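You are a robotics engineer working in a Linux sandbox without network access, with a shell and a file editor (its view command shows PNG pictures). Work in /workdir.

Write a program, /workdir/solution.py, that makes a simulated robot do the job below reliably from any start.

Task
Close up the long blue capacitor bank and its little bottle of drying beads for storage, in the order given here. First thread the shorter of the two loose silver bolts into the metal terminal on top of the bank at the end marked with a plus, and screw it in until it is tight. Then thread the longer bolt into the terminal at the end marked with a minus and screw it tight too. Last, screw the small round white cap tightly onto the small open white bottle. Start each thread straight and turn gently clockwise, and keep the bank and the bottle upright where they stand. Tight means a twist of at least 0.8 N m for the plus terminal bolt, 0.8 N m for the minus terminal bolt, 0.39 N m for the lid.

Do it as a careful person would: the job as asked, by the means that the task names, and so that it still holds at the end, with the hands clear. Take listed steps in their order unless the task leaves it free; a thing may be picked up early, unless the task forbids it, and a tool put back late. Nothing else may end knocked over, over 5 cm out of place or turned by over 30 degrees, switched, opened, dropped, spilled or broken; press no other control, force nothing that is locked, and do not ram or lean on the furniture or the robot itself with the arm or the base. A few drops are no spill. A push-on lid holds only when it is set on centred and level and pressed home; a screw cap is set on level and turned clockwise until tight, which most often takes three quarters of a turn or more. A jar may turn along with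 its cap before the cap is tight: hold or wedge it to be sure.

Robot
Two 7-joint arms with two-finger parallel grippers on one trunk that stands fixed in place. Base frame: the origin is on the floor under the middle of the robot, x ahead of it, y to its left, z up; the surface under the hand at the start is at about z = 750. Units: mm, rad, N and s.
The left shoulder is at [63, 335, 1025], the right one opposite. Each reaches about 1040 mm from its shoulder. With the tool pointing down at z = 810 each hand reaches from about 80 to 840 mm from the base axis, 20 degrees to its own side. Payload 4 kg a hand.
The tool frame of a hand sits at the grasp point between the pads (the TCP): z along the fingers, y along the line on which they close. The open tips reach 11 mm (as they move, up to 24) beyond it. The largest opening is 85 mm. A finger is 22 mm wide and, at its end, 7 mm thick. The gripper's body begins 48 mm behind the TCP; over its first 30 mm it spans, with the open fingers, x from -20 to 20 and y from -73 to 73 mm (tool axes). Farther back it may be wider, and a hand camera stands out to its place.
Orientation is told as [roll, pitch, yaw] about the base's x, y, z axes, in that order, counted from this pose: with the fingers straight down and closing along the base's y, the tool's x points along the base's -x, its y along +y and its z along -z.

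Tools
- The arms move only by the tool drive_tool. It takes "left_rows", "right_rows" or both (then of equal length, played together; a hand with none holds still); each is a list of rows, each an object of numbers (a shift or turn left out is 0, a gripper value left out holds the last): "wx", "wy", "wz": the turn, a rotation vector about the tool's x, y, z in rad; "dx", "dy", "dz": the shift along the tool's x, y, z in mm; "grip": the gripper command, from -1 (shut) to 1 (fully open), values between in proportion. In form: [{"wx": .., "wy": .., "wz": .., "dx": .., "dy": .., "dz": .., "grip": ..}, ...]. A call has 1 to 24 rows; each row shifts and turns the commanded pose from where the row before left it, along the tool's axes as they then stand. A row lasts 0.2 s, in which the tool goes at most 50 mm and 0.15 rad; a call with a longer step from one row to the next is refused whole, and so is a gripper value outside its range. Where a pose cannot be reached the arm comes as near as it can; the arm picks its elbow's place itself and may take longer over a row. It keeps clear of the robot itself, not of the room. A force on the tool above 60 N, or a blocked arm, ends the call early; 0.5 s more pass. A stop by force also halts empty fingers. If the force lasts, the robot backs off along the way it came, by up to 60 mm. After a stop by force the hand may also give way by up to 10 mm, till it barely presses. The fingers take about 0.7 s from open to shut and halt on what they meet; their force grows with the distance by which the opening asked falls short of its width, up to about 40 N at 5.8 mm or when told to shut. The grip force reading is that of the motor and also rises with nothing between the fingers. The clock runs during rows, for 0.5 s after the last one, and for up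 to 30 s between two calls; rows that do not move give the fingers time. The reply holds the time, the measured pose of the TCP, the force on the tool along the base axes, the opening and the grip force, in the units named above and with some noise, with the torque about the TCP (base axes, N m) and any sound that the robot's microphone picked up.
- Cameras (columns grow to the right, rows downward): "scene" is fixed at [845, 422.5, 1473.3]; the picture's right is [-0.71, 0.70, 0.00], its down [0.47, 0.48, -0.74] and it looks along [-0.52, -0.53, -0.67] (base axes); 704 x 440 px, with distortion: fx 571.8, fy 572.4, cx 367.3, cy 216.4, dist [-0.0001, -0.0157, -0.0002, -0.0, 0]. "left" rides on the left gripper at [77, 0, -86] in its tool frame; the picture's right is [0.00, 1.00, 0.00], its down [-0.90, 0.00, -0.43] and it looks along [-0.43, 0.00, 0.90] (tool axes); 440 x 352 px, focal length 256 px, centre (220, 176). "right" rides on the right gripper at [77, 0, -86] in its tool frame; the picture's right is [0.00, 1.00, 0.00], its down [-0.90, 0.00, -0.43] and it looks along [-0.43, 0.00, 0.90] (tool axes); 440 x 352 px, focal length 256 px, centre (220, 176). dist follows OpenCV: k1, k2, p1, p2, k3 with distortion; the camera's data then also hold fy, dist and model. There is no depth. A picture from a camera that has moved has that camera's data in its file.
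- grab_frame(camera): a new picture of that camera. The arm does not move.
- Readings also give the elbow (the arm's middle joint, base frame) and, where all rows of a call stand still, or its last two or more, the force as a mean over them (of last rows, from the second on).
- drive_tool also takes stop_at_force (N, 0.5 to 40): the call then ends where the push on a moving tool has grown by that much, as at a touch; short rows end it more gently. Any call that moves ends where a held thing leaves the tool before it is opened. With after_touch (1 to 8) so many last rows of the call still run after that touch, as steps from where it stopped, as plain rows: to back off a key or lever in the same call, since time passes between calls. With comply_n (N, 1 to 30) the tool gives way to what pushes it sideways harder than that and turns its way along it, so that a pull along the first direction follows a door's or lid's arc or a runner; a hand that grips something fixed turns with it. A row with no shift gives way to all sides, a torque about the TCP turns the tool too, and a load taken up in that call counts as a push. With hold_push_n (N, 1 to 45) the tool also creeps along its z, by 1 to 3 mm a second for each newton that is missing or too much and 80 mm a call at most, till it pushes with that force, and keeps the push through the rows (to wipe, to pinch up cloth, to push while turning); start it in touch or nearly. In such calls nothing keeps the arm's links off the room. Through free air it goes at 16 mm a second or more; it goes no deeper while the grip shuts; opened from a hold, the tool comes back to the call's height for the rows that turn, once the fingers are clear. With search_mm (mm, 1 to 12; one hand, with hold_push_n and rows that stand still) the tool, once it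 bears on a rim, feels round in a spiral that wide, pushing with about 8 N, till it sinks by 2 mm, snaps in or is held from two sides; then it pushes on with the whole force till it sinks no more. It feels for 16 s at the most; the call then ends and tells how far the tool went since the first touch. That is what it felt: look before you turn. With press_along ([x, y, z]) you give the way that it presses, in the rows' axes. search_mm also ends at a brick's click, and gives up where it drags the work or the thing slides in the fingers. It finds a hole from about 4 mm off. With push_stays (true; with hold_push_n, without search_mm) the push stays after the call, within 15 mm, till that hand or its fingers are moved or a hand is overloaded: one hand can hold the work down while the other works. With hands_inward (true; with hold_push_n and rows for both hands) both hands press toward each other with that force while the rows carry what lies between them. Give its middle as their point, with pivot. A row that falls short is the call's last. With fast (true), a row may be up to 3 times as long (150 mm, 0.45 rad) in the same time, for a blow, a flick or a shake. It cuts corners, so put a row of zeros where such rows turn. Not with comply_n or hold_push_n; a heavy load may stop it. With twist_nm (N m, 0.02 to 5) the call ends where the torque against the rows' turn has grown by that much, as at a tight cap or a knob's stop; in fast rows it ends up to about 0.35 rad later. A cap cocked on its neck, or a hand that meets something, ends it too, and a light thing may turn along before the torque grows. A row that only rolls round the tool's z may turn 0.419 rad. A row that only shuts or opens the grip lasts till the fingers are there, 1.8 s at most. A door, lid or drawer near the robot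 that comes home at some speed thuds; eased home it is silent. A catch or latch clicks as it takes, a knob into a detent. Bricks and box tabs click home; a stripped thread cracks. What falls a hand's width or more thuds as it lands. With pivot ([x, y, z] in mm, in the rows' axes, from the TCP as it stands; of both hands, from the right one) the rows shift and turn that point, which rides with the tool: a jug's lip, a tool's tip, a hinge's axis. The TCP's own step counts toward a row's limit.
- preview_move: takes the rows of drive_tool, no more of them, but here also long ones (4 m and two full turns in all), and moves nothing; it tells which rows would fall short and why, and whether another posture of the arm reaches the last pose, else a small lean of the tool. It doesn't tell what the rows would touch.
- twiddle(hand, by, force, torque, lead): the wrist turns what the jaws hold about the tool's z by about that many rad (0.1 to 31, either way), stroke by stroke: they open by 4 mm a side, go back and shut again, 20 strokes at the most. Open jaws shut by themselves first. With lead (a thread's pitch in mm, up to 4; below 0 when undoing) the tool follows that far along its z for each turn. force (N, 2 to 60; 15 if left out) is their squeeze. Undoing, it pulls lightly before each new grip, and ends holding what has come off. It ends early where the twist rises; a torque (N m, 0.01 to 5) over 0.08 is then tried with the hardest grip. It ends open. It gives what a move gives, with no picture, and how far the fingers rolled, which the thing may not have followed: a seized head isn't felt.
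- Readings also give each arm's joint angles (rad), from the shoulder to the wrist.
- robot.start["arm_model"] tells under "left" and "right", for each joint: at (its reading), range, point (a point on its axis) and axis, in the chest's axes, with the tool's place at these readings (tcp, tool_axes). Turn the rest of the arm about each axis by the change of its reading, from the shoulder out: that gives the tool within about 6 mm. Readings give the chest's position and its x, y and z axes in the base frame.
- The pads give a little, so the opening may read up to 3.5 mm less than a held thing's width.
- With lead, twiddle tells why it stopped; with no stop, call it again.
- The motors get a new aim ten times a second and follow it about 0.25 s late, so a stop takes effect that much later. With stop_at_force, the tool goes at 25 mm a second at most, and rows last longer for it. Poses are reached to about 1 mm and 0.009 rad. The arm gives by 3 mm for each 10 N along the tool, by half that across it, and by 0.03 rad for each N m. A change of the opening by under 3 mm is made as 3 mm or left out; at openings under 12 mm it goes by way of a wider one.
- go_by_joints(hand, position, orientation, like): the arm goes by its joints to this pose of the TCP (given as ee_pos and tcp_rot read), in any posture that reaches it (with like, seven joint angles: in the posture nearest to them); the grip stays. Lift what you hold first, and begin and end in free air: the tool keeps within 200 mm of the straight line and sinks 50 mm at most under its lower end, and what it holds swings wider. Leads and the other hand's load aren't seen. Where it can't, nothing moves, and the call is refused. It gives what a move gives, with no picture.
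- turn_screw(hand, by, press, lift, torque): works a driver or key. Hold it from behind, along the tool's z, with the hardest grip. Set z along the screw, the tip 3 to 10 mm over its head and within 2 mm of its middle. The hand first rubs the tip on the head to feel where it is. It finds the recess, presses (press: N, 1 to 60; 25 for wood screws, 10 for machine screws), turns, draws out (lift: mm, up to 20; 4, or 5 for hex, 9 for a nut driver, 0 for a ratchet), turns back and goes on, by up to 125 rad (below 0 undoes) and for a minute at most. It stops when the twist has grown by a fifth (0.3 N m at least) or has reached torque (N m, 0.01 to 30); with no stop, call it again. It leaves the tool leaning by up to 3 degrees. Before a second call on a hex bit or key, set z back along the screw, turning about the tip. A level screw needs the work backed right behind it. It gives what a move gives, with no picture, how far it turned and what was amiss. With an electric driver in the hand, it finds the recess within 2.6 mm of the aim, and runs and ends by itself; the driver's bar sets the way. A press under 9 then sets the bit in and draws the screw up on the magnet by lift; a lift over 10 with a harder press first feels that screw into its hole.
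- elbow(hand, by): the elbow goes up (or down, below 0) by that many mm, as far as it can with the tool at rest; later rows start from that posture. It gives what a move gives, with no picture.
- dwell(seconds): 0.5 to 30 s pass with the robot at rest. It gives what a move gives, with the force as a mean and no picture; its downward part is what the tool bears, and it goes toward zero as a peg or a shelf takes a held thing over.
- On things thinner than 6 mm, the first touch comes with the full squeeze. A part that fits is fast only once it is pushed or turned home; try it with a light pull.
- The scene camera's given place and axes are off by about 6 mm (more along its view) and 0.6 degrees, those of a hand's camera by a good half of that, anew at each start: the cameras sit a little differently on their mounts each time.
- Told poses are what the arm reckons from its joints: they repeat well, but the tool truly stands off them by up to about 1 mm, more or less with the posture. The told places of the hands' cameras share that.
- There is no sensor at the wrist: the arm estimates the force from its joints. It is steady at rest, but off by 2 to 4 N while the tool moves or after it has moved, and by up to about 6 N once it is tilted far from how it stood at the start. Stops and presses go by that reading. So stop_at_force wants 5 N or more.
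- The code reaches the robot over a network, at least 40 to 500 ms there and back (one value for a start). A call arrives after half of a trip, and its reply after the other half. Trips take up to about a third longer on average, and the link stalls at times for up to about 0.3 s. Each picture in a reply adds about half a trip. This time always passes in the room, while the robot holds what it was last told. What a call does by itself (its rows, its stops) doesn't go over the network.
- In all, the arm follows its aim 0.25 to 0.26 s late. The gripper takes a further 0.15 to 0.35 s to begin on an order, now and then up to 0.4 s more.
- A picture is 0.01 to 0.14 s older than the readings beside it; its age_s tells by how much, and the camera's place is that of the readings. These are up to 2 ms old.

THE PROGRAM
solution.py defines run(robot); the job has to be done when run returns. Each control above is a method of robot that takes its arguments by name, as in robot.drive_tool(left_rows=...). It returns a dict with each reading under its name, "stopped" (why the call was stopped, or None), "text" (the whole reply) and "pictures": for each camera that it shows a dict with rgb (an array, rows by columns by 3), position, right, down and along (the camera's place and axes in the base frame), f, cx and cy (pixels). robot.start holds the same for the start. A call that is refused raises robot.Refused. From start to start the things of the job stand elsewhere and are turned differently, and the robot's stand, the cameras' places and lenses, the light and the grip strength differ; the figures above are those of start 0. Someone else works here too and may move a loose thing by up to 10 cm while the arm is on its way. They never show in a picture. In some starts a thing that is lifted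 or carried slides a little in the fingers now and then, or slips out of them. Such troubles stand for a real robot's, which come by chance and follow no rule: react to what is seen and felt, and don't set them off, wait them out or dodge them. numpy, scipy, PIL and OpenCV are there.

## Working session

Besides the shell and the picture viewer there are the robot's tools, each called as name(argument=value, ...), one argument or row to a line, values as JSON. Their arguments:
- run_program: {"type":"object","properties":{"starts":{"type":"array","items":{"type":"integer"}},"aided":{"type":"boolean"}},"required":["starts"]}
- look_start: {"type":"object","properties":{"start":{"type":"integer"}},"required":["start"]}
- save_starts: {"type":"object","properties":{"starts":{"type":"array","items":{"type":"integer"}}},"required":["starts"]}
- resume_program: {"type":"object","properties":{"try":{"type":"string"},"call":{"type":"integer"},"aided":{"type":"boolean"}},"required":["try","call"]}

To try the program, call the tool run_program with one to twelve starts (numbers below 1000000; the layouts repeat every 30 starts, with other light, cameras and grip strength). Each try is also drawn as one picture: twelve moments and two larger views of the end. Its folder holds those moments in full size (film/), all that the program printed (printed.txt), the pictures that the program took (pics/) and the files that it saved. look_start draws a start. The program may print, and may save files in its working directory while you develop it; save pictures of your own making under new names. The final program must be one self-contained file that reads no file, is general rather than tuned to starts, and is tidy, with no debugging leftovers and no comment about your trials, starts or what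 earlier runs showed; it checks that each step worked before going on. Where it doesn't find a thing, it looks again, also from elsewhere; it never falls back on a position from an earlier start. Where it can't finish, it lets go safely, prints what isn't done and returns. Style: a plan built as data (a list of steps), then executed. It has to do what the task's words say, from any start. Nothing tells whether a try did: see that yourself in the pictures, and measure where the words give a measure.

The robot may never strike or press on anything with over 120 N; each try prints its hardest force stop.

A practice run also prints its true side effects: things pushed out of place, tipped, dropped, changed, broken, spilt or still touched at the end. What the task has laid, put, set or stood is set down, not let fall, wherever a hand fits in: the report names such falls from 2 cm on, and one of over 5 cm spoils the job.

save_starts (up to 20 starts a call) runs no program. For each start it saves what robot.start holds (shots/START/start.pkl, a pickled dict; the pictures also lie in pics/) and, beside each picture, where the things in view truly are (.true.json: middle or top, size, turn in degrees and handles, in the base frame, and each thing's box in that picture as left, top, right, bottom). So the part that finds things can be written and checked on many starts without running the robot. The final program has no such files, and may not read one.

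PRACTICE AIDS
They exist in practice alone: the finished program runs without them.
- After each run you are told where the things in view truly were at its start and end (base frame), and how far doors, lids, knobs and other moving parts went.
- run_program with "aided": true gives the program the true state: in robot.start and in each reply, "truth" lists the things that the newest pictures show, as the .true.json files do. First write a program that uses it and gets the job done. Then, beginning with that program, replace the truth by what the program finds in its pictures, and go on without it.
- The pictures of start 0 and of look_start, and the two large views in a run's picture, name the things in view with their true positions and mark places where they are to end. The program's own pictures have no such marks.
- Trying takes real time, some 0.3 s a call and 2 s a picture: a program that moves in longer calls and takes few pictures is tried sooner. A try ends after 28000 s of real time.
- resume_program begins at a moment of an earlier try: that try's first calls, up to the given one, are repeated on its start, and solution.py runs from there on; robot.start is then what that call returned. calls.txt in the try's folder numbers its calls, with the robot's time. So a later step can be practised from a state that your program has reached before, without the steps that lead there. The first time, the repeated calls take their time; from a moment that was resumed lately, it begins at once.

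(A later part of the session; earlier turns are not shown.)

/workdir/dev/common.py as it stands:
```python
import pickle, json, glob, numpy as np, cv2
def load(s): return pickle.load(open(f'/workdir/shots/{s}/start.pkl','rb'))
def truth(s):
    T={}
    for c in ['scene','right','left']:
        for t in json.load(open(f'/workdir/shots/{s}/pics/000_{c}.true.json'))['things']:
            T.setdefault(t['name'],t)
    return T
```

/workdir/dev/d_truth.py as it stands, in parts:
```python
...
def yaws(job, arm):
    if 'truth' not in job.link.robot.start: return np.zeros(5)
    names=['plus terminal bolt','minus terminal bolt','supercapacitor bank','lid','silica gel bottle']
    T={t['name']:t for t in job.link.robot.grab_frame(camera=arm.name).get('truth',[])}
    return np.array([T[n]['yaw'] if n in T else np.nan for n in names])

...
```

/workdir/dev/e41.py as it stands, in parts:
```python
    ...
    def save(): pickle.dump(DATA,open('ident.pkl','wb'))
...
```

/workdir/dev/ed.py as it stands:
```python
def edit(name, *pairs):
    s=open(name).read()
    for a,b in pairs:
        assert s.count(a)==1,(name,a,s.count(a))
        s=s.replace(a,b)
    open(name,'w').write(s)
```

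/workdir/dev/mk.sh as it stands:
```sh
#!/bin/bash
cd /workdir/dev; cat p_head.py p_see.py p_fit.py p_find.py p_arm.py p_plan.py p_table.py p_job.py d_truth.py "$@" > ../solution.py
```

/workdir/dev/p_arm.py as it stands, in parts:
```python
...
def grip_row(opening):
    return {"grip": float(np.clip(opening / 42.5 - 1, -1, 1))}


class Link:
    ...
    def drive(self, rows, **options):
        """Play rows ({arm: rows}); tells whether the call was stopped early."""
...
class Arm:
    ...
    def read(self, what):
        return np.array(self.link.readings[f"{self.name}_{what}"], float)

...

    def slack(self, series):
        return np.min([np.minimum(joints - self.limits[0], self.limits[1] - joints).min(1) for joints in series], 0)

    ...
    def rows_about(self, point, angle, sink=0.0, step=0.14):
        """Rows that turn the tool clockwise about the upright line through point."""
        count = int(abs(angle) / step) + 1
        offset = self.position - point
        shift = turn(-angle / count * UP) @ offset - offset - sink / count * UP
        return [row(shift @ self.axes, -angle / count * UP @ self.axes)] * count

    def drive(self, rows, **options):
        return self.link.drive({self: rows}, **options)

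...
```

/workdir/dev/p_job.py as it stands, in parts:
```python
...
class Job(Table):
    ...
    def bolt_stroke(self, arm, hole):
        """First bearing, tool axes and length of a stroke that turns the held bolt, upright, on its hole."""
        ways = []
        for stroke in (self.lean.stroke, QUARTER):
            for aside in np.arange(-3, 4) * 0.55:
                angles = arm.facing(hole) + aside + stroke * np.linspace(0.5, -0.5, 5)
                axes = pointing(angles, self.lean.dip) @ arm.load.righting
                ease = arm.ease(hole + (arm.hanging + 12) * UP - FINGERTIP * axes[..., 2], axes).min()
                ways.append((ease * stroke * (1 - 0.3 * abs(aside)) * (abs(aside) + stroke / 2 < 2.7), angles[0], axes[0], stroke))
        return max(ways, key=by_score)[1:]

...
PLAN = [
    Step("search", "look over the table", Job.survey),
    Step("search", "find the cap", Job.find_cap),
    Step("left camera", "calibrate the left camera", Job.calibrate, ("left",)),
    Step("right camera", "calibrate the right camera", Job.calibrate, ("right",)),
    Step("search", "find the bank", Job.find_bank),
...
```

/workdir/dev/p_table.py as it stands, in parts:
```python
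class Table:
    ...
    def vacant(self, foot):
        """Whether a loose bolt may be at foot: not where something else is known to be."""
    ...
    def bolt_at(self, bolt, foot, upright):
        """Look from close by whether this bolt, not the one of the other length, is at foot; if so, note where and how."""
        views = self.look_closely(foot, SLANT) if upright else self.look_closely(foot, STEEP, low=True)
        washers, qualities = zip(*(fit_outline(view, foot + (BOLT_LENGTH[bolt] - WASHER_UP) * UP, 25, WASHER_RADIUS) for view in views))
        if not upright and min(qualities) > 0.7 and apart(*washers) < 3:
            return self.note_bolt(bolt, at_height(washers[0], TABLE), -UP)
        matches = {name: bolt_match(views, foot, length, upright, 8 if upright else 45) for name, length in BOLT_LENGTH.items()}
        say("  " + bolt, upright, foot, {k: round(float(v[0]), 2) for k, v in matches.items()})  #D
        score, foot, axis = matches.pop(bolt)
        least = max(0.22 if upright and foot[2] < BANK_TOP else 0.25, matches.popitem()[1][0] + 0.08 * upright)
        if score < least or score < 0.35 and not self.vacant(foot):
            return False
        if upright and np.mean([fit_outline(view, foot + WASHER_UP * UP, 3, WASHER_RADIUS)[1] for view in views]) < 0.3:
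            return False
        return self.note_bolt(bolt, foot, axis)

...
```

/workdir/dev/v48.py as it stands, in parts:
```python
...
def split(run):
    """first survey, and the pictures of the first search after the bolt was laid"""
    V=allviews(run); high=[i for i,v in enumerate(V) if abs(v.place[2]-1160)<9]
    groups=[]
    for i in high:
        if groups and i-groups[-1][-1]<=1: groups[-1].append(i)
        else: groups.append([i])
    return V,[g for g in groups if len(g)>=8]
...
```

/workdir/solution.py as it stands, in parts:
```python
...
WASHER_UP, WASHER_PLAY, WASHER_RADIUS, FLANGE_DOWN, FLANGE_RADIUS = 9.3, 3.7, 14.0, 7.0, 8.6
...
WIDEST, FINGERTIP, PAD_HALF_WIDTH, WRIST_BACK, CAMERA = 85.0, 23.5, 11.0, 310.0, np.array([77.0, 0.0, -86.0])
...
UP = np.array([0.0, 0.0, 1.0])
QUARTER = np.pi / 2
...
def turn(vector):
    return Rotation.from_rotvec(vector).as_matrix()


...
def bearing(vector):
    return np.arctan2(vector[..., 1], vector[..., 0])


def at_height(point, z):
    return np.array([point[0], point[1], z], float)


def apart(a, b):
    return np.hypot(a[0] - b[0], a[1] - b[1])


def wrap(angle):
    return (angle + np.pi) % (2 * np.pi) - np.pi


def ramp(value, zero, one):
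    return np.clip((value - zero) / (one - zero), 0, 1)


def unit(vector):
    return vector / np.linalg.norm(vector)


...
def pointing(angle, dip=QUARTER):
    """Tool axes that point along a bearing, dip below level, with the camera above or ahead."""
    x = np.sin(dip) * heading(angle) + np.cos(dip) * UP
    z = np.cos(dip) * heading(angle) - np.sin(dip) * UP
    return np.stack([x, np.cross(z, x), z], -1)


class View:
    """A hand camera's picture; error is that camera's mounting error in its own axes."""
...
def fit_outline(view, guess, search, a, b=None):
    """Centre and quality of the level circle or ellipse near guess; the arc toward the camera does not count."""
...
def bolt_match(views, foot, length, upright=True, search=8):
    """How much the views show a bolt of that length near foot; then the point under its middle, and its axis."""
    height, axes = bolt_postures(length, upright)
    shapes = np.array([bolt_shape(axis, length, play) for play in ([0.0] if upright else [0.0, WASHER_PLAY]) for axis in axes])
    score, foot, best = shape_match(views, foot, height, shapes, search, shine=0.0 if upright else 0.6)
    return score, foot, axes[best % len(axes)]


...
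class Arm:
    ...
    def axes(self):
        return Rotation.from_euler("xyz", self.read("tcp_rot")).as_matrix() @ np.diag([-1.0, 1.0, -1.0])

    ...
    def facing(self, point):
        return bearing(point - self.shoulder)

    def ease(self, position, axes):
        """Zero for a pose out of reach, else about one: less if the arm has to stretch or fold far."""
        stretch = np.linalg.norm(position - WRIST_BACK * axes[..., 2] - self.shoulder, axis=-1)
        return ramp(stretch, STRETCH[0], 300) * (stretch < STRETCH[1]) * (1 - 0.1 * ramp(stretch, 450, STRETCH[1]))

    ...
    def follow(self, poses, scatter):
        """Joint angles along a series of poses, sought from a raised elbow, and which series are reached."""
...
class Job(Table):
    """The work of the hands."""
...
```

```bash
cd /workdir; head -3 runs/072_start307/printed.txt | cut -c1-900; for d in runs/06[3-9]_* runs/07[0-9]_* runs/09[1-6]_*; do if [ $(ls -d runs/$(basename $d | cut -c1-3)_* | wc -l) = 1 ]; then echo == $d; head -5 $d/printed.txt | cut -c1-260; fi; done | head -70
```

```text
start 269.0 -176.0; slow 258.0 -176.0; slow 258.0 -176.0; slow 258.0 -176.0; fly t 257.0 -176.0; fly t 258.0 -177.0; fly t 258.0 -177.0; fly t 258.0 -177.0; fly h 258.0 -177.0; fly h 258.0 -177.0; fly h 258.0 -177.0; fly h 258.0 -177.0; hex 258.0 -177.0; hex 258.0 -177.0; hex 258.0 -177.0; hex quick 258.0 -177.0; hex quick 258.0 -177.0; hex quick 258.0 -177.0; F [-3.9 -2.3 18. ] F [-0.2 -3.3  7.4] hex press 20 258.0 -177.0; F [-6.5 -1.4 18.9] F [ 0.3 -1.8  7.3] hex press 20 258.0 -177.0; F [-6.1 -2.1 24.5] F [-0.8 -2.8  1. ] hex press 35 258.0 -177.0; F [-3.4  2.6 17.3] F [-0.7 -0.1  1.5] hex press 35 258.0 -177.0; 
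== runs/063_start322
in t [-0.0, 13.3, 20.0] [1.0, 3.0, 4.0] 50.4 0.2 h [1.0, 1.0, 0.0] 27.5 29.7 
push t [-0.1, 15.0, 19.8] [0.0, 1.0, 4.0] 50.4 1.3 h [1.0, 1.0, 1.0] 27.5 29.7 
push t [0.4, 16.2, 19.7] [0.0, 1.0, 3.0] 50.4 1.4 h [1.0, 2.0, 1.0] 27.5 29.6 
push t [0.4, 16.5, 19.6] [-0.0, -2.0, 2.0] 50.8 2.5 h [1.0, 2.0, 1.0] 27.5 30.0 
push t [0.4, 17.0, 19.5] [-0.0, -5.0, 1.0] 51.2 3.6 h [1.0, 3.0, 1.0] 27.5 30.0 
== runs/064_start322
0 [0, 0, 0, 0, 0, 0, 0, 0, 0, 0, 0, 0, 0, 0, 0, 0]
0 [-3, -7, -11, -14, -12, -7, -3, 1, 6, 9, 13, 16, 13, 9, 4, 0]
0 [6, 8, 12, 16, 12, 7, 3, 1, -3, -6, -10, -13, -11, -7, -2, 2]
0 [28, 28, 28, 28, 28, 28, 28, 28, 28, 28, 28, 28, 28, 28, 28, 28]
1 [0, 0, 0, 1, 1, 1, 0, 0, 0, 0, 0, -1, -1, 0, 0, 0]
== runs/065_start307
0 [0, 0, 0, 0, 0, 0, 0, 0, 0, 0, 0, 0, 0, 0, 0, 0]
0 [-7, -12, -15, -18, -16, -11, -5, 1, 2, 8, 10, 14, 9, 3, 0, -4]
0 [3, 6, 9, 11, 9, 6, 3, 1, -2, -5, -8, -11, -9, -6, -4, -1]
0 [28, 28, 28, 28, 28, 28, 28, 28, 28, 28, 28, 28, 28, 28, 28, 28]
1 [0, 0, 0, 0, 0, 0, 0, 0, 0, -1, -1, -1, -1, -1, -1, 0]
== runs/066_start322
1 0 3 7 11 10 15 21 34 38 41 45 43 43 42 40 35 38 35 34 32 30 28 23 22 18 16 11 8 -10 -20 -21 -25 -24 -23 -21 -20 -18 -16 -13 -12 -9
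1 -6 -11 -15 -19 -23 -28 -32 -35 -39 -41 -43 -41 -39 -36 -32 -27 -21 -16 -10 -7 -2 1 5 10 14 19 24 29 30 34 37 38 35 31 26 23 18 15 9 6 2
1 4 12 16 20 24 28 32 36 41 44 45 42 35 30 25 21 17 11 7 3 -1 -4 -9 -14 -19 -21 -26 -31 -32 -33 -34 -37 -35 -34 -31 -30 -24 -17 -13 -7 -3
0 1 7 9 9 12 35 70 70 70 70 69 66 62 61 62 59 52 51 46 17 -15 -29 -31 -29 -26 -24 -24 -21 -20
0 -1 -9 -14 -20 -26 -28 -29 -23 -19 -13 -7 -2 3 9 14 19 23 29 33 33 33 36 30 26 21 16 11 5 0
== runs/067_start307
1 0 3 8 10 15 22 26 28 29 31 35 34 34 35 40 39 42 44 45 45 44 40 41 37 35 36 32 32 27 23 18 14 11 7 5 1 -4 -5 -9 -9 -11 -13 -16 -19 -20 -20 -18 -17 -16 -15 -14 -11
1 -5 -13 -17 -22 -26 -28 -29 -28 -30 -30 -31 -1 -7 -14 -20 -21 -28 -31 -30 -30 -24 -16 -11 -6 -1 4 9 14 17 20 24 27 27 27 28 28 -2 5 12 16 22 26 29 30 31 30 29 22 17 11 6 0
1 5 7 10 13 18 21 24 27 31 34 37 1 4 8 13 18 21 25 29 26 22 20 16 12 7 2 -3 -7 -11 -15 -19 -22 -25 -28 -31 -33 -2 -6 -9 -13 -15 -19 -23 -26 -30 -26 -22 -20 -16 -12 -11 -7
0 0 1 3 1 8 29 54 55 56 56 56 53 51 51 48 46 46 40 40 27 -3 -22 -39
0 -7 -15 -21 -26 -30 -30 -32 -26 -20 -15 -10 -5 0 3 7 12 16 22 26 30 29 30 0
== runs/068_start322
252.0
40 0 0.04 252.0 [ 0.09 -0.02] 0.07 [7, 21, 5, 3, 0, 4, -13, 12, 15, 21, 1]
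40 3 0.04 252.0 [ 0.02 -0.02] -0.0 [20, 21, 14, -3, 6, 4, -11, -15, 1, -16, -26]
40 0 0.11 252.0 [ 0.03 -0.1 ] -0.07 [-11, 13, -12, -18]
0 0 0.04 241.0 [0.25 0.3 ] 0.55 [46, 47, 14, 52, 55, 73, 54, 78, 57, 70, 57]
== runs/069_start307
269.0
40 0 0.04 269.0 [0.35 0.01] 0.36 [29, 41, 25, 66, 37, 39, 23, 21, 32, 41, 37]
40 3 0.04 269.0 [0.39 0.04] 0.43 [24, 52, 50, 44, 32, 54, 53, 37, 46, 33, 48]
40 0 0.11 269.0 [0.32 0.05] 0.37 [34, 58, 27, 28]
0 0 0.04 259.0 [0.63 0.33] 0.96 [72, 86, 87, 91, 85, 145, 134, 102, 79, 93, 78]
== runs/070_start322
2 0 [50, 54, 50, 54, 50, 54, 50, 54, 50, 46, 50, 54, 50, 54, 58, 62, 58, 62] 54.0 stopped in row 6 (left hand): the torque grew by the amount asked; the commanded pose is now the measured one
1 0 [50, 54, 58, 54, 58, 54, 50, 54, 50, 46, 50, 54, 58, 54, 50, 54, 58, 54] 53.0 stopped in row 3 (right hand): the torque grew by the amount asked; the commanded pose is now the measured one
1 40 [12, 8, 12, 8, 12, 8, 12, 8, 4, 8, 12, 8, 12, 8, 12, 8, 4, 2] 8.0 stopped in row 3 (right hand): the torque grew by the amount asked; the commanded pose is now the measured one
== runs/071_start307
2 0 [50, 46, 42, 46, 50, 54, 50, 54, 50, 46, 50, 46, 50, 46, 42, 46, 50, 54] 49.0 stopped in row 7 (right hand): the torque grew by the amount asked; the commanded pose is now the measured one
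1 0 [50, 54, 50, 46, 42, 46, 42, 46, 50, 46, 42, 46, 42, 46, 42, 46, 42, 46] 45.0 stopped in row 3 (right hand): the torque grew by the amount asked; the commanded pose is now the measured one
1 40 [12, 16, 12, 16, 12, 8, 4, 8, 12, 8, 4, 8, 12, 8, 4, 8, 12, 8] 8.0 stopped in row 2 (right hand): the torque grew by the amount asked; the commanded pose is now the measured one
== runs/072_start307
start 269.0 -176.0; slow 258.0 -176.0; slow 258.0 -176.0; slow 258.0 -176.0; fly t 257.0 -176.0; fly t 258.0 -177.0; fly t 258.0 -177.0; fly t 258.0 -177.0; fly h 258.0 -177.0; fly h 258.0 -177.0; fly h 258.0 -177.0; fly h 258.0 -177.0; hex 258.0 -177.0; hex 2
== runs/073_start307
start 269.0 -176.0; slow 258.0 -176.0; slow 258.0 -176.0; slow 258.0 -176.0; F [-1. -1. 23.] [0. 2. 2.] F [7. 4. 8.] 16.8 hex press 25 258.0 -177.0; 
F [ 1.  0. 24.] [-4.  0.  2.] F [-1. -0.  9.] 16.8 hex press 25 258.0 -177.0; 
F [-2. -1. 28.] [-4.  1.  2.] F [-3. -3.  2.] 17.3 hex press 45 258.0 -177.0; 
F [-1. -0. 28.] [-4.  0.  2.] F [-2. -2.  2.] 17.3 hex press 45 258.0 -177.0; 
F [ 1.  0. 27.] [-4.  0.  2.] F [-3. -3.  3.] 17.3 hex press 45 257.0 -177.0; 
== runs/074_start307
0 [[48, 45, 42, 39, 36, 39, 36, 39, 36, 39, 36, 33, 36, 39, 36, 39], [48, 45, 48, 45, 48, 45, 42, 39, 42, 45, 42, 45, 42, 39, 42, 39]] [37. 43.] [[1.7, -1.6, 0.7], [1.4, 1.4, 1.6]]
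40 [[8, 5, 8, 11, 14, 11, 8, 5], [8, 5, 8, 11, 14, 11, 14, 11]] [10. 12.] [[0.8, -1.4, 1.1], [2.1, 0.5, 0.9]]
== runs/075_start322
0 [[48, 51, 48, 51, 54, 57, 60, 63, 66, 69, 72, 69, 66, 69, 72, 69], [48, 45, 48, 51, 48, 51, 48, 51, 48, 51, 48, 51, 54, 51, 48, 51]] [64. 50.] [[1.5, -0.1, -0.8], [-0.1, 1.0, 1.8]]
40 [[8, 5, 8, 11, 8, 5, 8, 11], [8, 11, 8, 5, 2, 5, 2, 5]] [9. 4.] [[1.2, 1.8, -0.8], [-0.1, 0.5, 1.0]]
== runs/077_start350
None
left_ee_pos [480.1, 586.7, 1059.9]
left_tcp_rot [-0.0, 0.0, -2.6]
left_contact_force [-0.6, 1.2, -0.1]
left_wrist_torque [-0.09, -0.11, 0.05]
```

```bash
cd /workdir/dev; cat lib.py | head -20; ls ../shots | tr '\n' ' '; cat > t391.py <<'E'
import sys,pickle,types
sys.path.insert(0,'/workdir')
from solution import *
S=pickle.load(open('/workdir/shots/1/start.pkl','rb'))
job=Job(types.SimpleNamespace(start=S)); arm=job.arms[1]
hole=np.array([465,-211,893.])
for dip in (QUARTER-0.6,QUARTER-0.3,QUARTER):
  for aside in np.arange(-3,4)*0.55:
    angles=arm.facing(hole)+aside+2.09*np.linspace(0.5,-0.5,9); axes=pointing(angles,dip)
    pos=hole+40*UP+0*axes[...,2]
    (j,),r=arm.follow([(pos,axes)],np.zeros((9,7)))
    print(round(dip,2),round(aside,2),j[:,5].round(2),r.all(),arm.ease(hole+57*UP-FINGERTIP*axes[...,2],axes).min().round(2))
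E
python3 t391.py
```

```text
import sys; sys.path.insert(0,'/workdir/dev')
from common import *
for _f in 'p_head p_see p_fit p_find p_arm p_plan p_table p_job d_truth'.split(): exec(compile(open(f'/workdir/dev/{_f}.py').read(),_f+'.py','exec'))
class Fake:
    def __init__(s,n): s.start=load(n); s.start['truth']=list(truth(n).values())
def fakejob(n):
    job=Job(Fake(n)); job.raw=[]; job.T=truth_places(job); return job
0 1 10 11 12 13 14 15 16 17 18 19 2 20 21 22 23 24 25 26 27 28 29 3 4 5 6 7 8 9 0.97 -1.65 [0.54 0.74 0.92 1.09 1.24 1.39 1.52 1.63 1.71] True 0.94
0.97 -1.1 [0.05 0.29 0.52 0.72 0.9  1.07 1.23 1.37 1.51] True 0.95
0.97 -0.55 [0.47 0.24 0.04 0.27 0.5  0.7  0.88 1.05 1.21] True 0.98
0.97 0.0 [0.88 0.7  0.5  0.27 0.04 0.24 0.47 0.68 0.86] True 1.0
0.97 0.55 [1.23 1.07 0.9  0.72 0.52 0.29 0.05 0.21 0.45] True 0.98
0.97 1.1 [1.52 1.39 1.24 1.09 0.92 0.74 0.54 0.32 0.07] True 0.95
0.97 1.65 [1.71 1.64 1.53 1.4  1.26 1.1  0.94 0.76 0.56] True 0.94
1.27 -1.65 [0.67 0.77 0.87 0.98 1.08 1.17 1.25 1.31 1.36] True 0.96
1.27 -1.1 [0.56 0.59 0.66 0.76 0.86 0.97 1.07 1.16 1.24] True 0.97
1.27 -0.55 [0.64 0.58 0.55 0.58 0.65 0.75 0.85 0.96 1.06] True 0.98
1.27 0.0 [0.85 0.75 0.65 0.58 0.55 0.58 0.64 0.74 0.84] True 1.0
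1.27 0.55 [1.07 0.97 0.86 0.76 0.66 0.59 0.56 0.57 0.64] True 0.98
1.27 1.1 [1.25 1.17 1.08 0.98 0.87 0.77 0.67 0.59 0.56] True 0.97
1.27 1.65 [1.36 1.32 1.25 1.18 1.09 0.99 0.88 0.78 0.68] True 0.96
1.57 -1.65 [0.99 0.99 0.99 0.99 0.99 0.99 0.99 0.99 0.99] True 0.98
1.57 -1.1 [0.99 0.99 0.99 0.99 0.99 0.99 0.99 0.99 0.99] True 0.98
1.57 -0.55 [0.99 0.99 0.99 0.99 0.99 0.99 0.99 0.99 0.99] True 0.98
1.57 0.0 [0.99 0.99 0.99 0.99 0.99 0.99 0.99 0.99 0.99] True 0.98
1.57 0.55 [0.99 0.99 0.99 0.99 0.99 0.99 0.99 0.99 0.99] True 0.98
1.57 1.1 [0.99 0.99 0.99 0.99 0.99 0.99 0.99 0.99 0.99] True 0.98
1.57 1.65 [0.99 0.99 0.99 0.99 0.99 0.99 0.99 0.99 0.99] True 0.98
```

View /workdir/runs/097_start394/film.png

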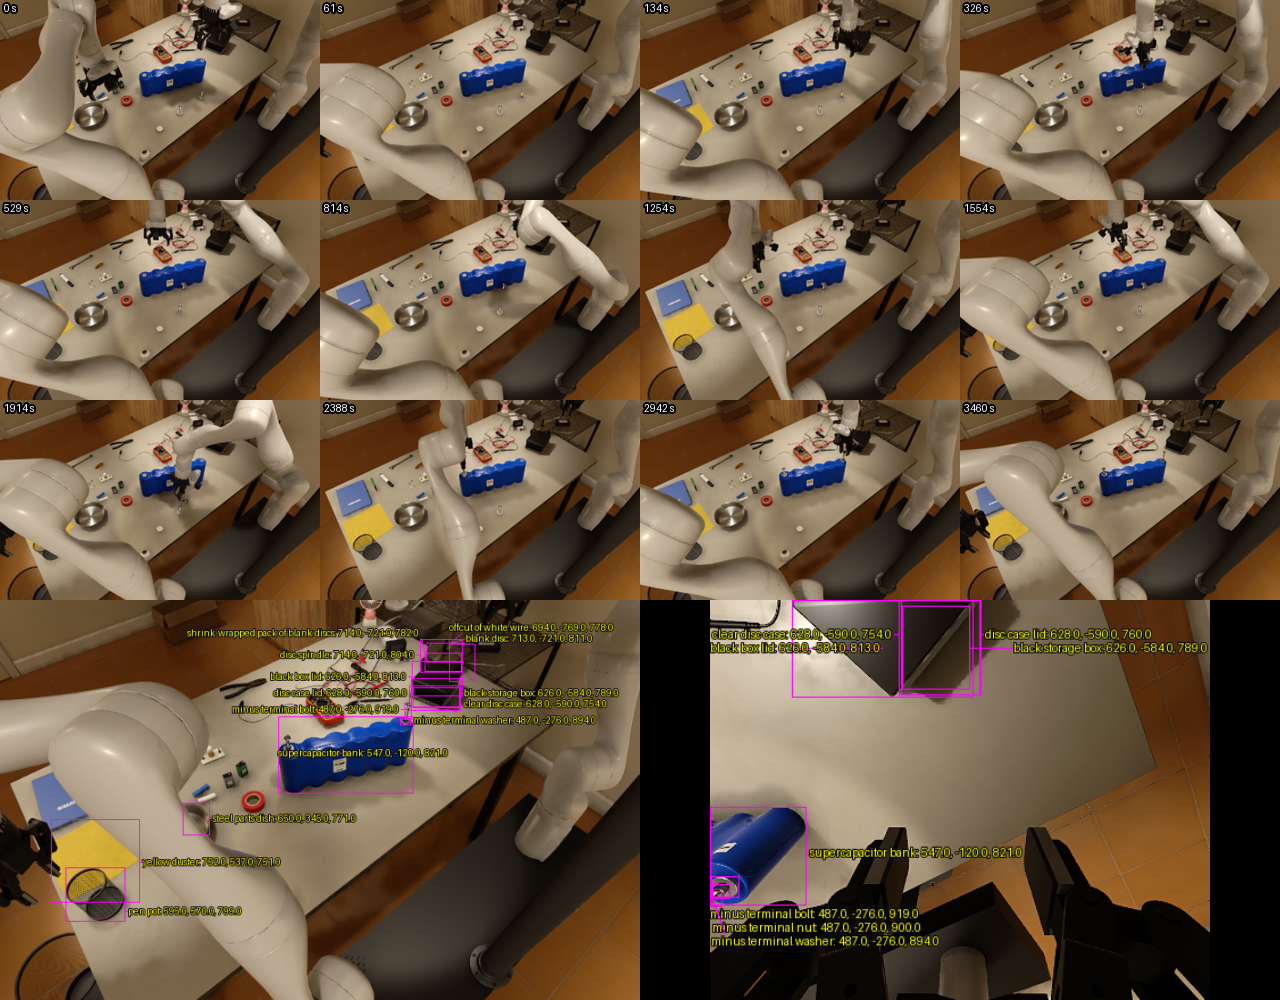

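```bash
cd /workdir/dev; cat > t394.py <<'E'
import sys,json,glob,os
sys.path.insert(0,'/workdir')
from solution import *
from PIL import Image
fs=sorted(glob.glob('/workdir/runs/097_start394/pics/*.png'),key=lambda f:int(os.path.basename(f).split('_')[0]))
def V(f):
    p=json.load(open(f[:-4]+'.json')); p['rgb']=np.array(Image.open(f).convert('RGB')); return View(p)
vs=[(os.path.basename(f)[:-4],V(f)) for f in fs if 'scene' not in f]
g=np.array([490,-150,750.])
out=[]
for (n,a),(m,b) in zip(vs,vs[1:]):
    if max(a.place[2],b.place[2])<1060 and a.axes[0]@b.axes[0]<-0.9 and n[-2:]==m[-2:] and 100<int(n.split('_')[0])<800:
        mid=(a.place+b.place)/2
        s=f'{n}:{mid.round().astype(int).tolist()}'
        if apart(mid,g)<110:
            sc,foot,ax=bolt_match([a,b],g,52.,False,45); s+=f' => {sc:.2f} {foot[:2].round()} {np.degrees(bearing(ax)):.0f}\n'
        out.append(s)
print(' '.join(out))
E
python3 t394.py
```

```text
103_right:[380, -179, 1039] 105_right:[380, -179, 1039] 108_right:[380, -179, 1039] 110_right:[375, -240, 995] 164_left:[298, 258, 971] 173_right:[380, -20, 966] 187_right:[407, -86, 966] => 0.18 [ 493. -133.] -117
 196_left:[329, 229, 971] 205_right:[406, -127, 966] => 0.17 [ 487. -161.] -72
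 213_right:[658, -100, 1006] 218_right:[451, -152, 986] => 0.08 [ 534. -194.] 102
 222_right:[258, -217, 966] 224_right:[260, -241, 966] 228_right:[268, -258, 966] 269_left:[298, 258, 970] 277_right:[381, -20, 966] 291_right:[408, -87, 966] => 0.18 [ 494. -134.] -117
 293_right:[392, -147, 966] => 0.19 [ 491. -142.] 60
 298_right:[409, -116, 966] => 0.17 [ 486. -150.] -96
 306_right:[657, -98, 1006] 310_right:[451, -175, 985] => 0.00 [ 446. -194.] 0
 315_right:[265, -258, 965] 320_right:[267, -437, 966] 358_left:[299, 257, 971] 367_right:[380, -20, 966] 380_right:[408, -86, 966] => 0.18 [ 528. -194.] 123
 383_right:[390, -151, 966] => 0.17 [ 492. -140.] 57
 387_right:[407, -123, 966] => 0.17 [ 493. -139.] 39
 400_right:[258, -217, 965] 405_right:[267, -440, 966] 450_left:[298, 257, 971] 458_right:[381, -19, 967] 469_right:[407, -86, 966] => 0.18 [ 528. -194.] 120
 480_right:[407, -122, 966] => 0.16 [ 485. -154.] -87
 490_left:[651, 98, 1007] 502_right:[255, -215, 966] 507_right:[268, -437, 966] 551_left:[298, 257, 971] 559_right:[381, -19, 966] 570_right:[407, -86, 966] => 0.17 [ 485. -168.] 99
 583_left:[327, 227, 970] 591_right:[409, -119, 966] => 0.17 [ 494. -139.] 39
 599_right:[258, -218, 966] 601_right:[449, -164, 986] => 0.01 [ 468. -107.] 75
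 606_right:[655, -92, 1006] 611_right:[465, -167, 986] => 0.10 [ 534. -194.] -147
 615_right:[268, -260, 966] 659_left:[298, 258, 971] 667_right:[380, -20, 966] 681_right:[407, -86, 966] => 0.18 [ 534. -194.] 108
 683_right:[388, -156, 965] => 0.20 [ 489. -144.] 54
 687_right:[402, -134, 965] => 0.17 [ 488. -160.] -69
 691_right:[405, -124, 966] => 0.13 [ 488. -166.] 111
 714_right:[409, -115, 965] => 0.10 [ 512. -108.] -123
 767_left:[299, 258, 971] 776_right:[381, -19, 967] 788_right:[370, -55, 967]
```

```bash
cd /workdir; python3 -c "
from PIL import Image, ImageDraw
import glob,os
fs=sorted(glob.glob('runs/097_start394/pics/*.png'),key=lambda f:int(os.path.basename(f).split('_')[0]))
ns=[int(os.path.basename(f).split('_')[0]) for f in fs]
print([n for n in ns if 680<n<760])
sel=[]
for n in (293,691,714): i=ns.index(n); sel+=fs[i:i+2]
M=Image.new('RGB',(440*3,352*2))
for i,f in enumerate(sel):
    im=Image.open(f).convert('RGB'); ImageDraw.Draw(im).text((4,335),f[-14:],fill=(255,255,0)); M.paste(im,((i//2)*440,(i%2)*352))
M.save('dev/m394.png')"
```

```text
[681, 683, 687, 691, 714, 718, 740, 742, 744, 746, 748, 754, 756, 758]
```

View /workdir/dev/m394.png

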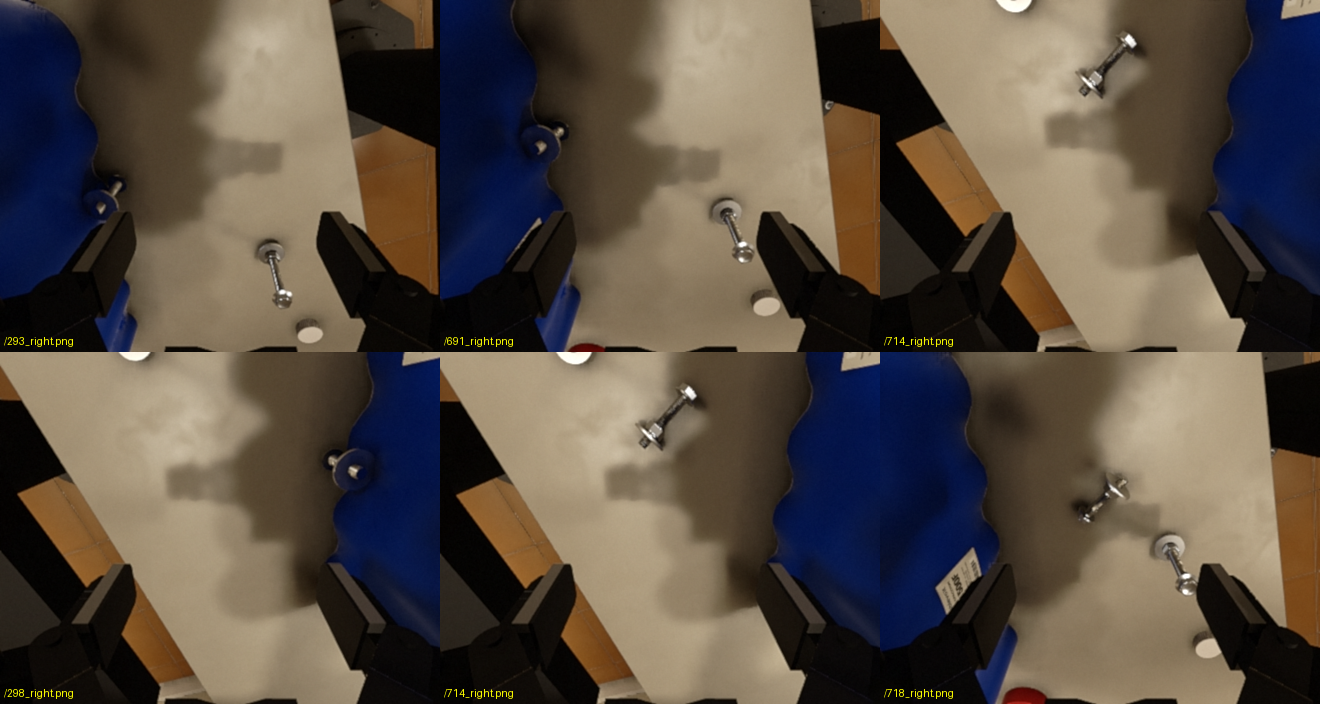

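```bash
cd /workdir/dev; cat > t394.py <<'E'
import sys,json,glob,os
sys.path.insert(0,'/workdir')
from solution import *
from PIL import Image
def V(f):
    p=json.load(open(f[:-4]+'.json')); p['rgb']=np.array(Image.open(f).convert('RGB')); return View(p)
def pairs(run):
    fs=sorted(glob.glob(f'/workdir/runs/{run}/pics/*.png'),key=lambda f:int(os.path.basename(f).split('_')[0]))
    vs=[(os.path.basename(f)[:-4],V(f)) for f in fs if 'scene' not in f]
    for (n,a),(m,b) in zip(vs,vs[1:]):
        if max(a.place[2],b.place[2])<1060 and a.axes[0]@b.axes[0]<-0.9995 and n[-2:]==m[-2:] and apart(a.place,b.place)<125: yield n,a,b
g=np.array([492,-150,750.])
for n,a,b in pairs('097_start394'):
    mid=(a.place+b.place)/2
    if apart(mid,g)<110 and 180<int(n.split('_')[0])<700:
        (w1,q1),(w2,q2)=[fit_outline(v,g+42.7*UP,25,WASHER_RADIUS) for v in (a,b)]
        print(n,w1[:2].round(1),w2[:2].round(1),round(q1,2),round(q2,2),round(apart(w1,w2),1))
print('others')
N=0
for run in ['097_start394','097_start400']+[os.path.basename(d) for s in (356,372,380) for d in glob.glob(f'/workdir/runs/0[89]?_start{s}')]:
  for n,a,b in pairs(run):
    mid=at_height((a.place+b.place)/2,750); side=np.cross(UP,unit(at_height(a.place-b.place,0)))
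    for off in (-80,-40,0,40,80):
      for z in (42.7,58.7):
        (w1,q1),(w2,q2)=[fit_outline(v,mid+off*side+z*UP,25,WASHER_RADIUS) for v in (a,b)]; N+=1
        if min(q1,q2)>0.25 and apart(w1,w2)<6: print(run,n,off,z,w1[:2].round(),round(q1,2),round(q2,2),round(apart(w1,w2),1))
print(N)
E
timeout 500 python3 t394.py | head -70
```

```text
205_right [ 495.8 -143.4] [ 487.  -150.5] 0.76 0.62 11.3
298_right [ 495.2 -143.4] [ 486.4 -150.1] 0.64 0.65 11.1
387_right [ 496.3 -143.6] [ 486.5 -150. ] 0.7 0.67 11.7
480_right [ 495.5 -143.6] [ 486.8 -150.4] 0.78 0.67 11.0
591_right [ 495.7 -143.6] [ 486.8 -150.5] 0.62 0.66 11.3
687_right [ 495.2 -143.3] [ 486.9 -150.2] 0.77 0.6 10.8
691_right [ 486.9 -150.2] [ 481.9 -145.4] 0.6 0.21 6.9
others
097_start394 269_left 0 58.7 [296. 255.] 0.93 0.41 4.5
097_start394 551_left 0 42.7 [299. 260.] 0.63 0.68 5.7
097_start394 691_right -40 58.7 [ 385. -104.] 0.36 0.52 5.7
097_start394 767_left 0 58.7 [296. 255.] 0.85 0.34 5.1
097_start400 084_left 0 58.7 [456. 417.] 0.56 0.99 2.8
097_start400 174_left 0 58.7 [458. 417.] 1.0 0.81 1.0
097_start400 295_left 0 58.7 [458. 417.] 1.0 0.41 5.4
097_start400 372_left 0 58.7 [458. 418.] 0.62 0.54 1.9
097_start400 950_left 0 58.7 [456. 417.] 0.52 0.9 2.3
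088_start356 087_left 0 58.7 [354. 343.] 0.47 0.36 5.1
089_start372 085_left 0 58.7 [465. 426.] 0.68 0.6 3.9
089_start372 421_left 0 58.7 [465. 426.] 0.67 0.74 1.0
089_start372 737_left 0 58.7 [463. 424.] 0.67 0.72 2.2
090_start372 085_left 0 58.7 [465. 426.] 0.69 0.7 0.5
090_start372 665_left 0 58.7 [464. 423.] 0.66 0.53 2.3
091_start380 087_left 0 42.7 [376. 321.] 0.68 0.69 3.1
091_start380 087_left 0 58.7 [376. 321.] 0.55 0.49 4.4
091_start380 217_right 40 58.7 [ 435. -243.] 0.27 0.46 6.0
091_start380 658_left 0 42.7 [375. 321.] 0.79 0.45 4.1
091_start380 658_left 0 58.7 [376. 320.] 0.54 0.52 4.7
091_start380 759_left 0 42.7 [376. 319.] 0.42 0.49 2.5
091_start380 978_left 0 42.7 [375. 322.] 0.66 0.41 5.3
091_start380 978_left 0 58.7 [373. 320.] 0.61 0.53 4.6
620
```

```bash
cd /workdir; for r in 068_start322 069_start307; do head -16 runs/$r/printed.txt | cut -c1-110; grep -c . runs/$r/calls.txt; done; sed -n '/^def run/,$p' runs/067_start307/solution.py | awk '/^def run/{n++} n==2' | cut -c1-190 | head -30; sed -n 1,3p runs/069_start307/trace.txt | cut -c1-200; grep -n "" runs/069_start307/calls.txt | awk -v t=$(head -1 runs/069_start307/trace.txt | cut -d' ' -f1) '$2<t' | tail -3; ls -d runs/*_start307 | tr '\n' ' '
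```

```text
252.0
40 0 0.04 252.0 [ 0.09 -0.02] 0.07 [7, 21, 5, 3, 0, 4, -13, 12, 15, 21, 1]
40 3 0.04 252.0 [ 0.02 -0.02] -0.0 [20, 21, 14, -3, 6, 4, -11, -15, 1, -16, -26]
40 0 0.11 252.0 [ 0.03 -0.1 ] -0.07 [-11, 13, -12, -18]
0 0 0.04 241.0 [0.25 0.3 ] 0.55 [46, 47, 14, 52, 55, 73, 54, 78, 57, 70, 57]
0 0 0.04 240.0 [0.36 0.33] 0.7 [75, 54, 53, 60, 63, 63, 86, 93, 89, 74, 54]
0 3 0.04 240.0 [0.34 0.33] 0.67 [93, 84, 88, 57, 53, 54, 74, 83, 66, 67, 14]
0 0 0.04 240.0 [0.41 0.28] 0.69 [87, 71, 66, 54, 52, 79, 69, 96, 82, 66, 41]
0 3 0.04 240.0 [0.34 0.3 ] 0.64 [100, 80, 51, 60, 18, 29, 54, 85, 88, 79, 55]
0 0 0.11 240.0 [0.34 0.2 ] 0.53 [38, 56, 71, 49]
0 0 0.11 240.0 [0.27 0.24] 0.52 [55, 35, 98, 18]
0 0 0.11 239.0 [0.27 0.22] 0.49 [52, 27, 59, 58]
40 0 0.04 239.0 [-0.   -0.07] -0.07 [-4, -9, -7, 15, -17, -16, -12, -3, -11, -15, -1]
40 0 0.11 239.0 [0.05 0.01] 0.06 [6, -5, 20, 2]
346
269.0
40 0 0.04 269.0 [0.35 0.01] 0.36 [29, 41, 25, 66, 37, 39, 23, 21, 32, 41, 37]
40 3 0.04 269.0 [0.39 0.04] 0.43 [24, 52, 50, 44, 32, 54, 53, 37, 46, 33, 48]
40 0 0.11 269.0 [0.32 0.05] 0.37 [34, 58, 27, 28]
0 0 0.04 259.0 [0.63 0.33] 0.96 [72, 86, 87, 91, 85, 145, 134, 102, 79, 93, 78]
0 0 0.04 258.0 [0.74 0.28] 1.02 [73, 63, 101, 99, 101, 115, 145, 95, 104, 122, 108]
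0 3 0.04 259.0 [0.66 0.28] 0.94 [64, 70, 116, 107, 101, 111, 100, 122, 92, 67, 89]
0 0 0.04 258.0 [0.68 0.33] 1.0 [64, 96, 101, 91, 101, 126, 111, 112, 117, 81, 107]
0 3 0.04 258.0 [0.77 0.23] 1.0 [61, 68, 106, 90, 120, 115, 132, 110, 115, 106, 79]
0 0 0.11 258.0 [0.66 0.28] 0.93 [94, 122, 99, 58]
0 0 0.11 258.0 [0.69 0.33] 1.02 [56, 136, 133, 83]
0 0 0.11 258.0 [0.65 0.35] 1.0 [80, 101, 124, 95]
40 0 0.04 258.0 [0.5  0.01] 0.51 [37, 69, 49, 59, 50, 43, 53, 54, 24, 56, 66]
40 0 0.11 258.0 [0.53 0.01] 0.54 [60, 44, 37, 74]
345
def run(robot):
    job=Job(robot); hook(job,robot)
    h,t=sorted(job.arms,key=lambda a:abs(a.axes[2,2]))
    u=heading(h.angle); B=np.c_[u,np.cross(UP,u),UP]
    h.grip(0); t.grip(0)
    for arm,k in ((t,1),(h,0)):
        other=job.other(arm); R=[]; d=B[:,k]; r0=(arm.position-other.position)@d
        def step(s):
            job.link.drive({arm:[row(s*d@arm.axes)]*3,other:[row(-s*d@other.axes)]*3})
            R.append([10*((arm.position-other.position)@d-r0),arm.read('contact_force')@d,other.read('contact_force')@d])
        for s in (1,-1):
            for i in range(26):
                step(s)
                if s*R[-1][0]>(45 if s>0 else 25) or abs(R[-1][1])>52: break
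        while R[-1][1]>2: step(1)
        for r in np.array(R).T: print(k,*r.round().astype(int).tolist())
458.0 drive l 3 [662.8, -142.3, 904.4] [1, 80, 120] [0.3, 1.0, -0.2, 1.7, 0.7, -1.0, -0.2] el [404, 216, 1238] F [-1.1, 1.7, 2.3] 40.3  
458.0 drive r 3 [670.0, -157.7, 910.6] [0, 0, -150] [0.2, 0.9, -0.2, 0.9, 0.2, 1.3, 0.1] el [385, -277, 1286] F [-0.8, -0.1, -2.0] 40.1  
459.1 drive l 1 [664.1, -141.1, 904.8] [0, 80, 118] [0.3, 1.0, -0.2, 1.6, 0.8, -1.0, -0.2] el [409, 224, 1235] F [-1.7, 1.2, 3.4] 40.3  
183:183 454.7 s drive_tool
184:184 455.9 s drive_tool
185:185 456.4 s grab_frame
runs/055_start307 runs/056_start307 runs/065_start307 runs/067_start307 runs/069_start307 runs/071_start307 runs/072_start307 runs/073_start307 runs/074_start307 
```

```bash
cd /workdir; for r in $(grep -l "print('palm'" runs/*/solution.py); do d=$(dirname $r); echo == $d; head -16 $d/printed.txt | cut -c1-220; done; ls -d runs/09[2-6]_*; grep -l "palm\|knuckle" dev/e*.py
```

```text
== runs/092_start372
start (np.float64(63.0), np.float64(122.0))
palm True [ -9.4  -0.4 -40.1] (np.float64(64.0), np.float64(122.0))
x -19.5 dz 3 open 9.1 30.9 [-1.8 -0.6  0.5] (np.float64(63.0), np.float64(122.0))
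    [(0.21, 9.5, False), (-0.03, 10.3, False), (0.1, 11.0, False), (0.09, 11.0, False), (-0.04, 11.0, False), (-0.05, 10.6, False)] [0.  1.1 0.9] (np.float64(60.0), np.float64(122.0))
   after (np.float64(60.0), np.float64(122.0))
x -17 dz 3 open 8.7 31.1 [-2.4  3.9  2.9] (np.float64(60.0), np.float64(122.0))
    [(0.34, 9.9, False), (0.09, 10.6, False), (0.22, 11.0, False), (0.15, 11.0, False), (0.01, 11.0, False), (-0.09, 10.6, False)] [-1.7  4.2  5.7] (np.float64(60.0), np.float64(122.0))
   after (np.float64(60.0), np.float64(122.0))
x -19.5 dz 10 open 8.7 31.7 [-3.2  2.4  2.2] (np.float64(60.0), np.float64(122.0))
    [(0.18, 9.9, False), (0.01, 10.3, False), (0.19, 10.6, False), (-0.07, 11.0, False), (-0.06, 11.0, False), (0.01, 10.6, False)] [-1.2  0.7  1.2] (np.float64(60.0), np.float64(122.0))
   after (np.float64(60.0), np.float64(122.0))
x -8 dz 3 open 15.2 29.6 [-2.5  3.2  0. ] (np.float64(60.0), np.float64(122.0))
    [(-0.06, 14.8, False), (0.18, 14.8, False), (0.0, 14.4, False), (0.23, 14.8, False), (0.22, 14.8, False), (0.2, 14.8, False)] [-4.5  4.5  4.7] (np.float64(59.0), np.float64(122.0))
   after (np.float64(60.0), np.float64(122.0))
runs/092_start372
runs/093_start372
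runs/094_start372
runs/095_start372
runs/096_start372
dev/e80.py
```

```bash
cd /workdir/dev; cat > ch12.py <<'E'
from ed import edit
edit('p_arm.py',('''    def slack(self, series):
''','''    def wrist_bend(self, positions, axes):
        """The least angle between hand and forearm over the poses; a straight wrist cannot follow a leaning turn."""
        (joints,), _ = self.follow([(positions, axes)], np.zeros((len(positions), 7)))
        return abs(joints[:, 5]).min()

    def slack(self, series):
'''))
edit('p_job.py',('''stroke * np.linspace(0.5, -0.5, 5)
''','''stroke * np.linspace(0.5, -0.5, 9)
'''),('''                ways.append((ease * stroke * (1''','''                if axes[0, 2, 2] > -0.995:
                    ease *= 0.1 + 0.9 * ramp(arm.wrist_bend(hole + WASHER_UP * UP - axes @ arm.load.centre, axes), 0.2, 0.5)
                ways.append((ease * stroke * (1'''))
edit('p_table.py',('min(qualities) > 0.7 and apart(*washers) < 3:','min(qualities) > 0.5 and apart(*washers) < 3 and self.vacant(washers[0]):'))
E
python3 ch12.py; cat > e83.py <<'E'


_tw=Job.twist_washer
def tw(self,centres,hold):
    t=self.stance[0].turner; A={a:a.angle for a in centres}
    def yaw():
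        y=yaws(self,t); return int((y[0]-y[2])%360) if np.isfinite(y[0]-y[2]) else -1
    y0=yaw(); r=_tw(self,centres,hold); print('before',y0,'stepwise',yaw(),'felt',round(r,2))
    def go(tag,n,step,opening=0,fly=False,**kw):
        ys=[]
        for i in range(n):
            if not fly: self.link.drive({a:[grip_row(opening),{},{}] for a in centres})
            R={a:[dict(q) for q in a.rows_about(c,hold.swing-0.02,step=step)]+[{}] for a,c in centres.items()}
            if fly:
                for a in R: R[a][0]['grip']=-1.0
            s=self.link.drive(R,**kw); g=[(float(a.read('grasp_force')),a.opening) for a in centres]
            self.link.drive({a:[grip_row(hold.opening),{},{}] for a in centres})
            self.link.drive({a:a.rows_about(c,wrap(a.angle-A[a]))+[{}] for a,c in centres.items()})
            if i%2: ys.append(yaw())
        print(' ',tag,ys,g if tag in('slow','part') else '',end=';')
    go('slow',6,0.021); go('part',2,0.021,17); go('medium',6,0.06); go('quick',4,0.148); go('fly',4,0.06,fly=True)
    return r
Job.twist_washer=tw
del PLAN[16:]
E
./mk.sh e83.py; python3 -c "import ast;ast.parse(open('../solution.py').read())"
```

```text
(no output)
```

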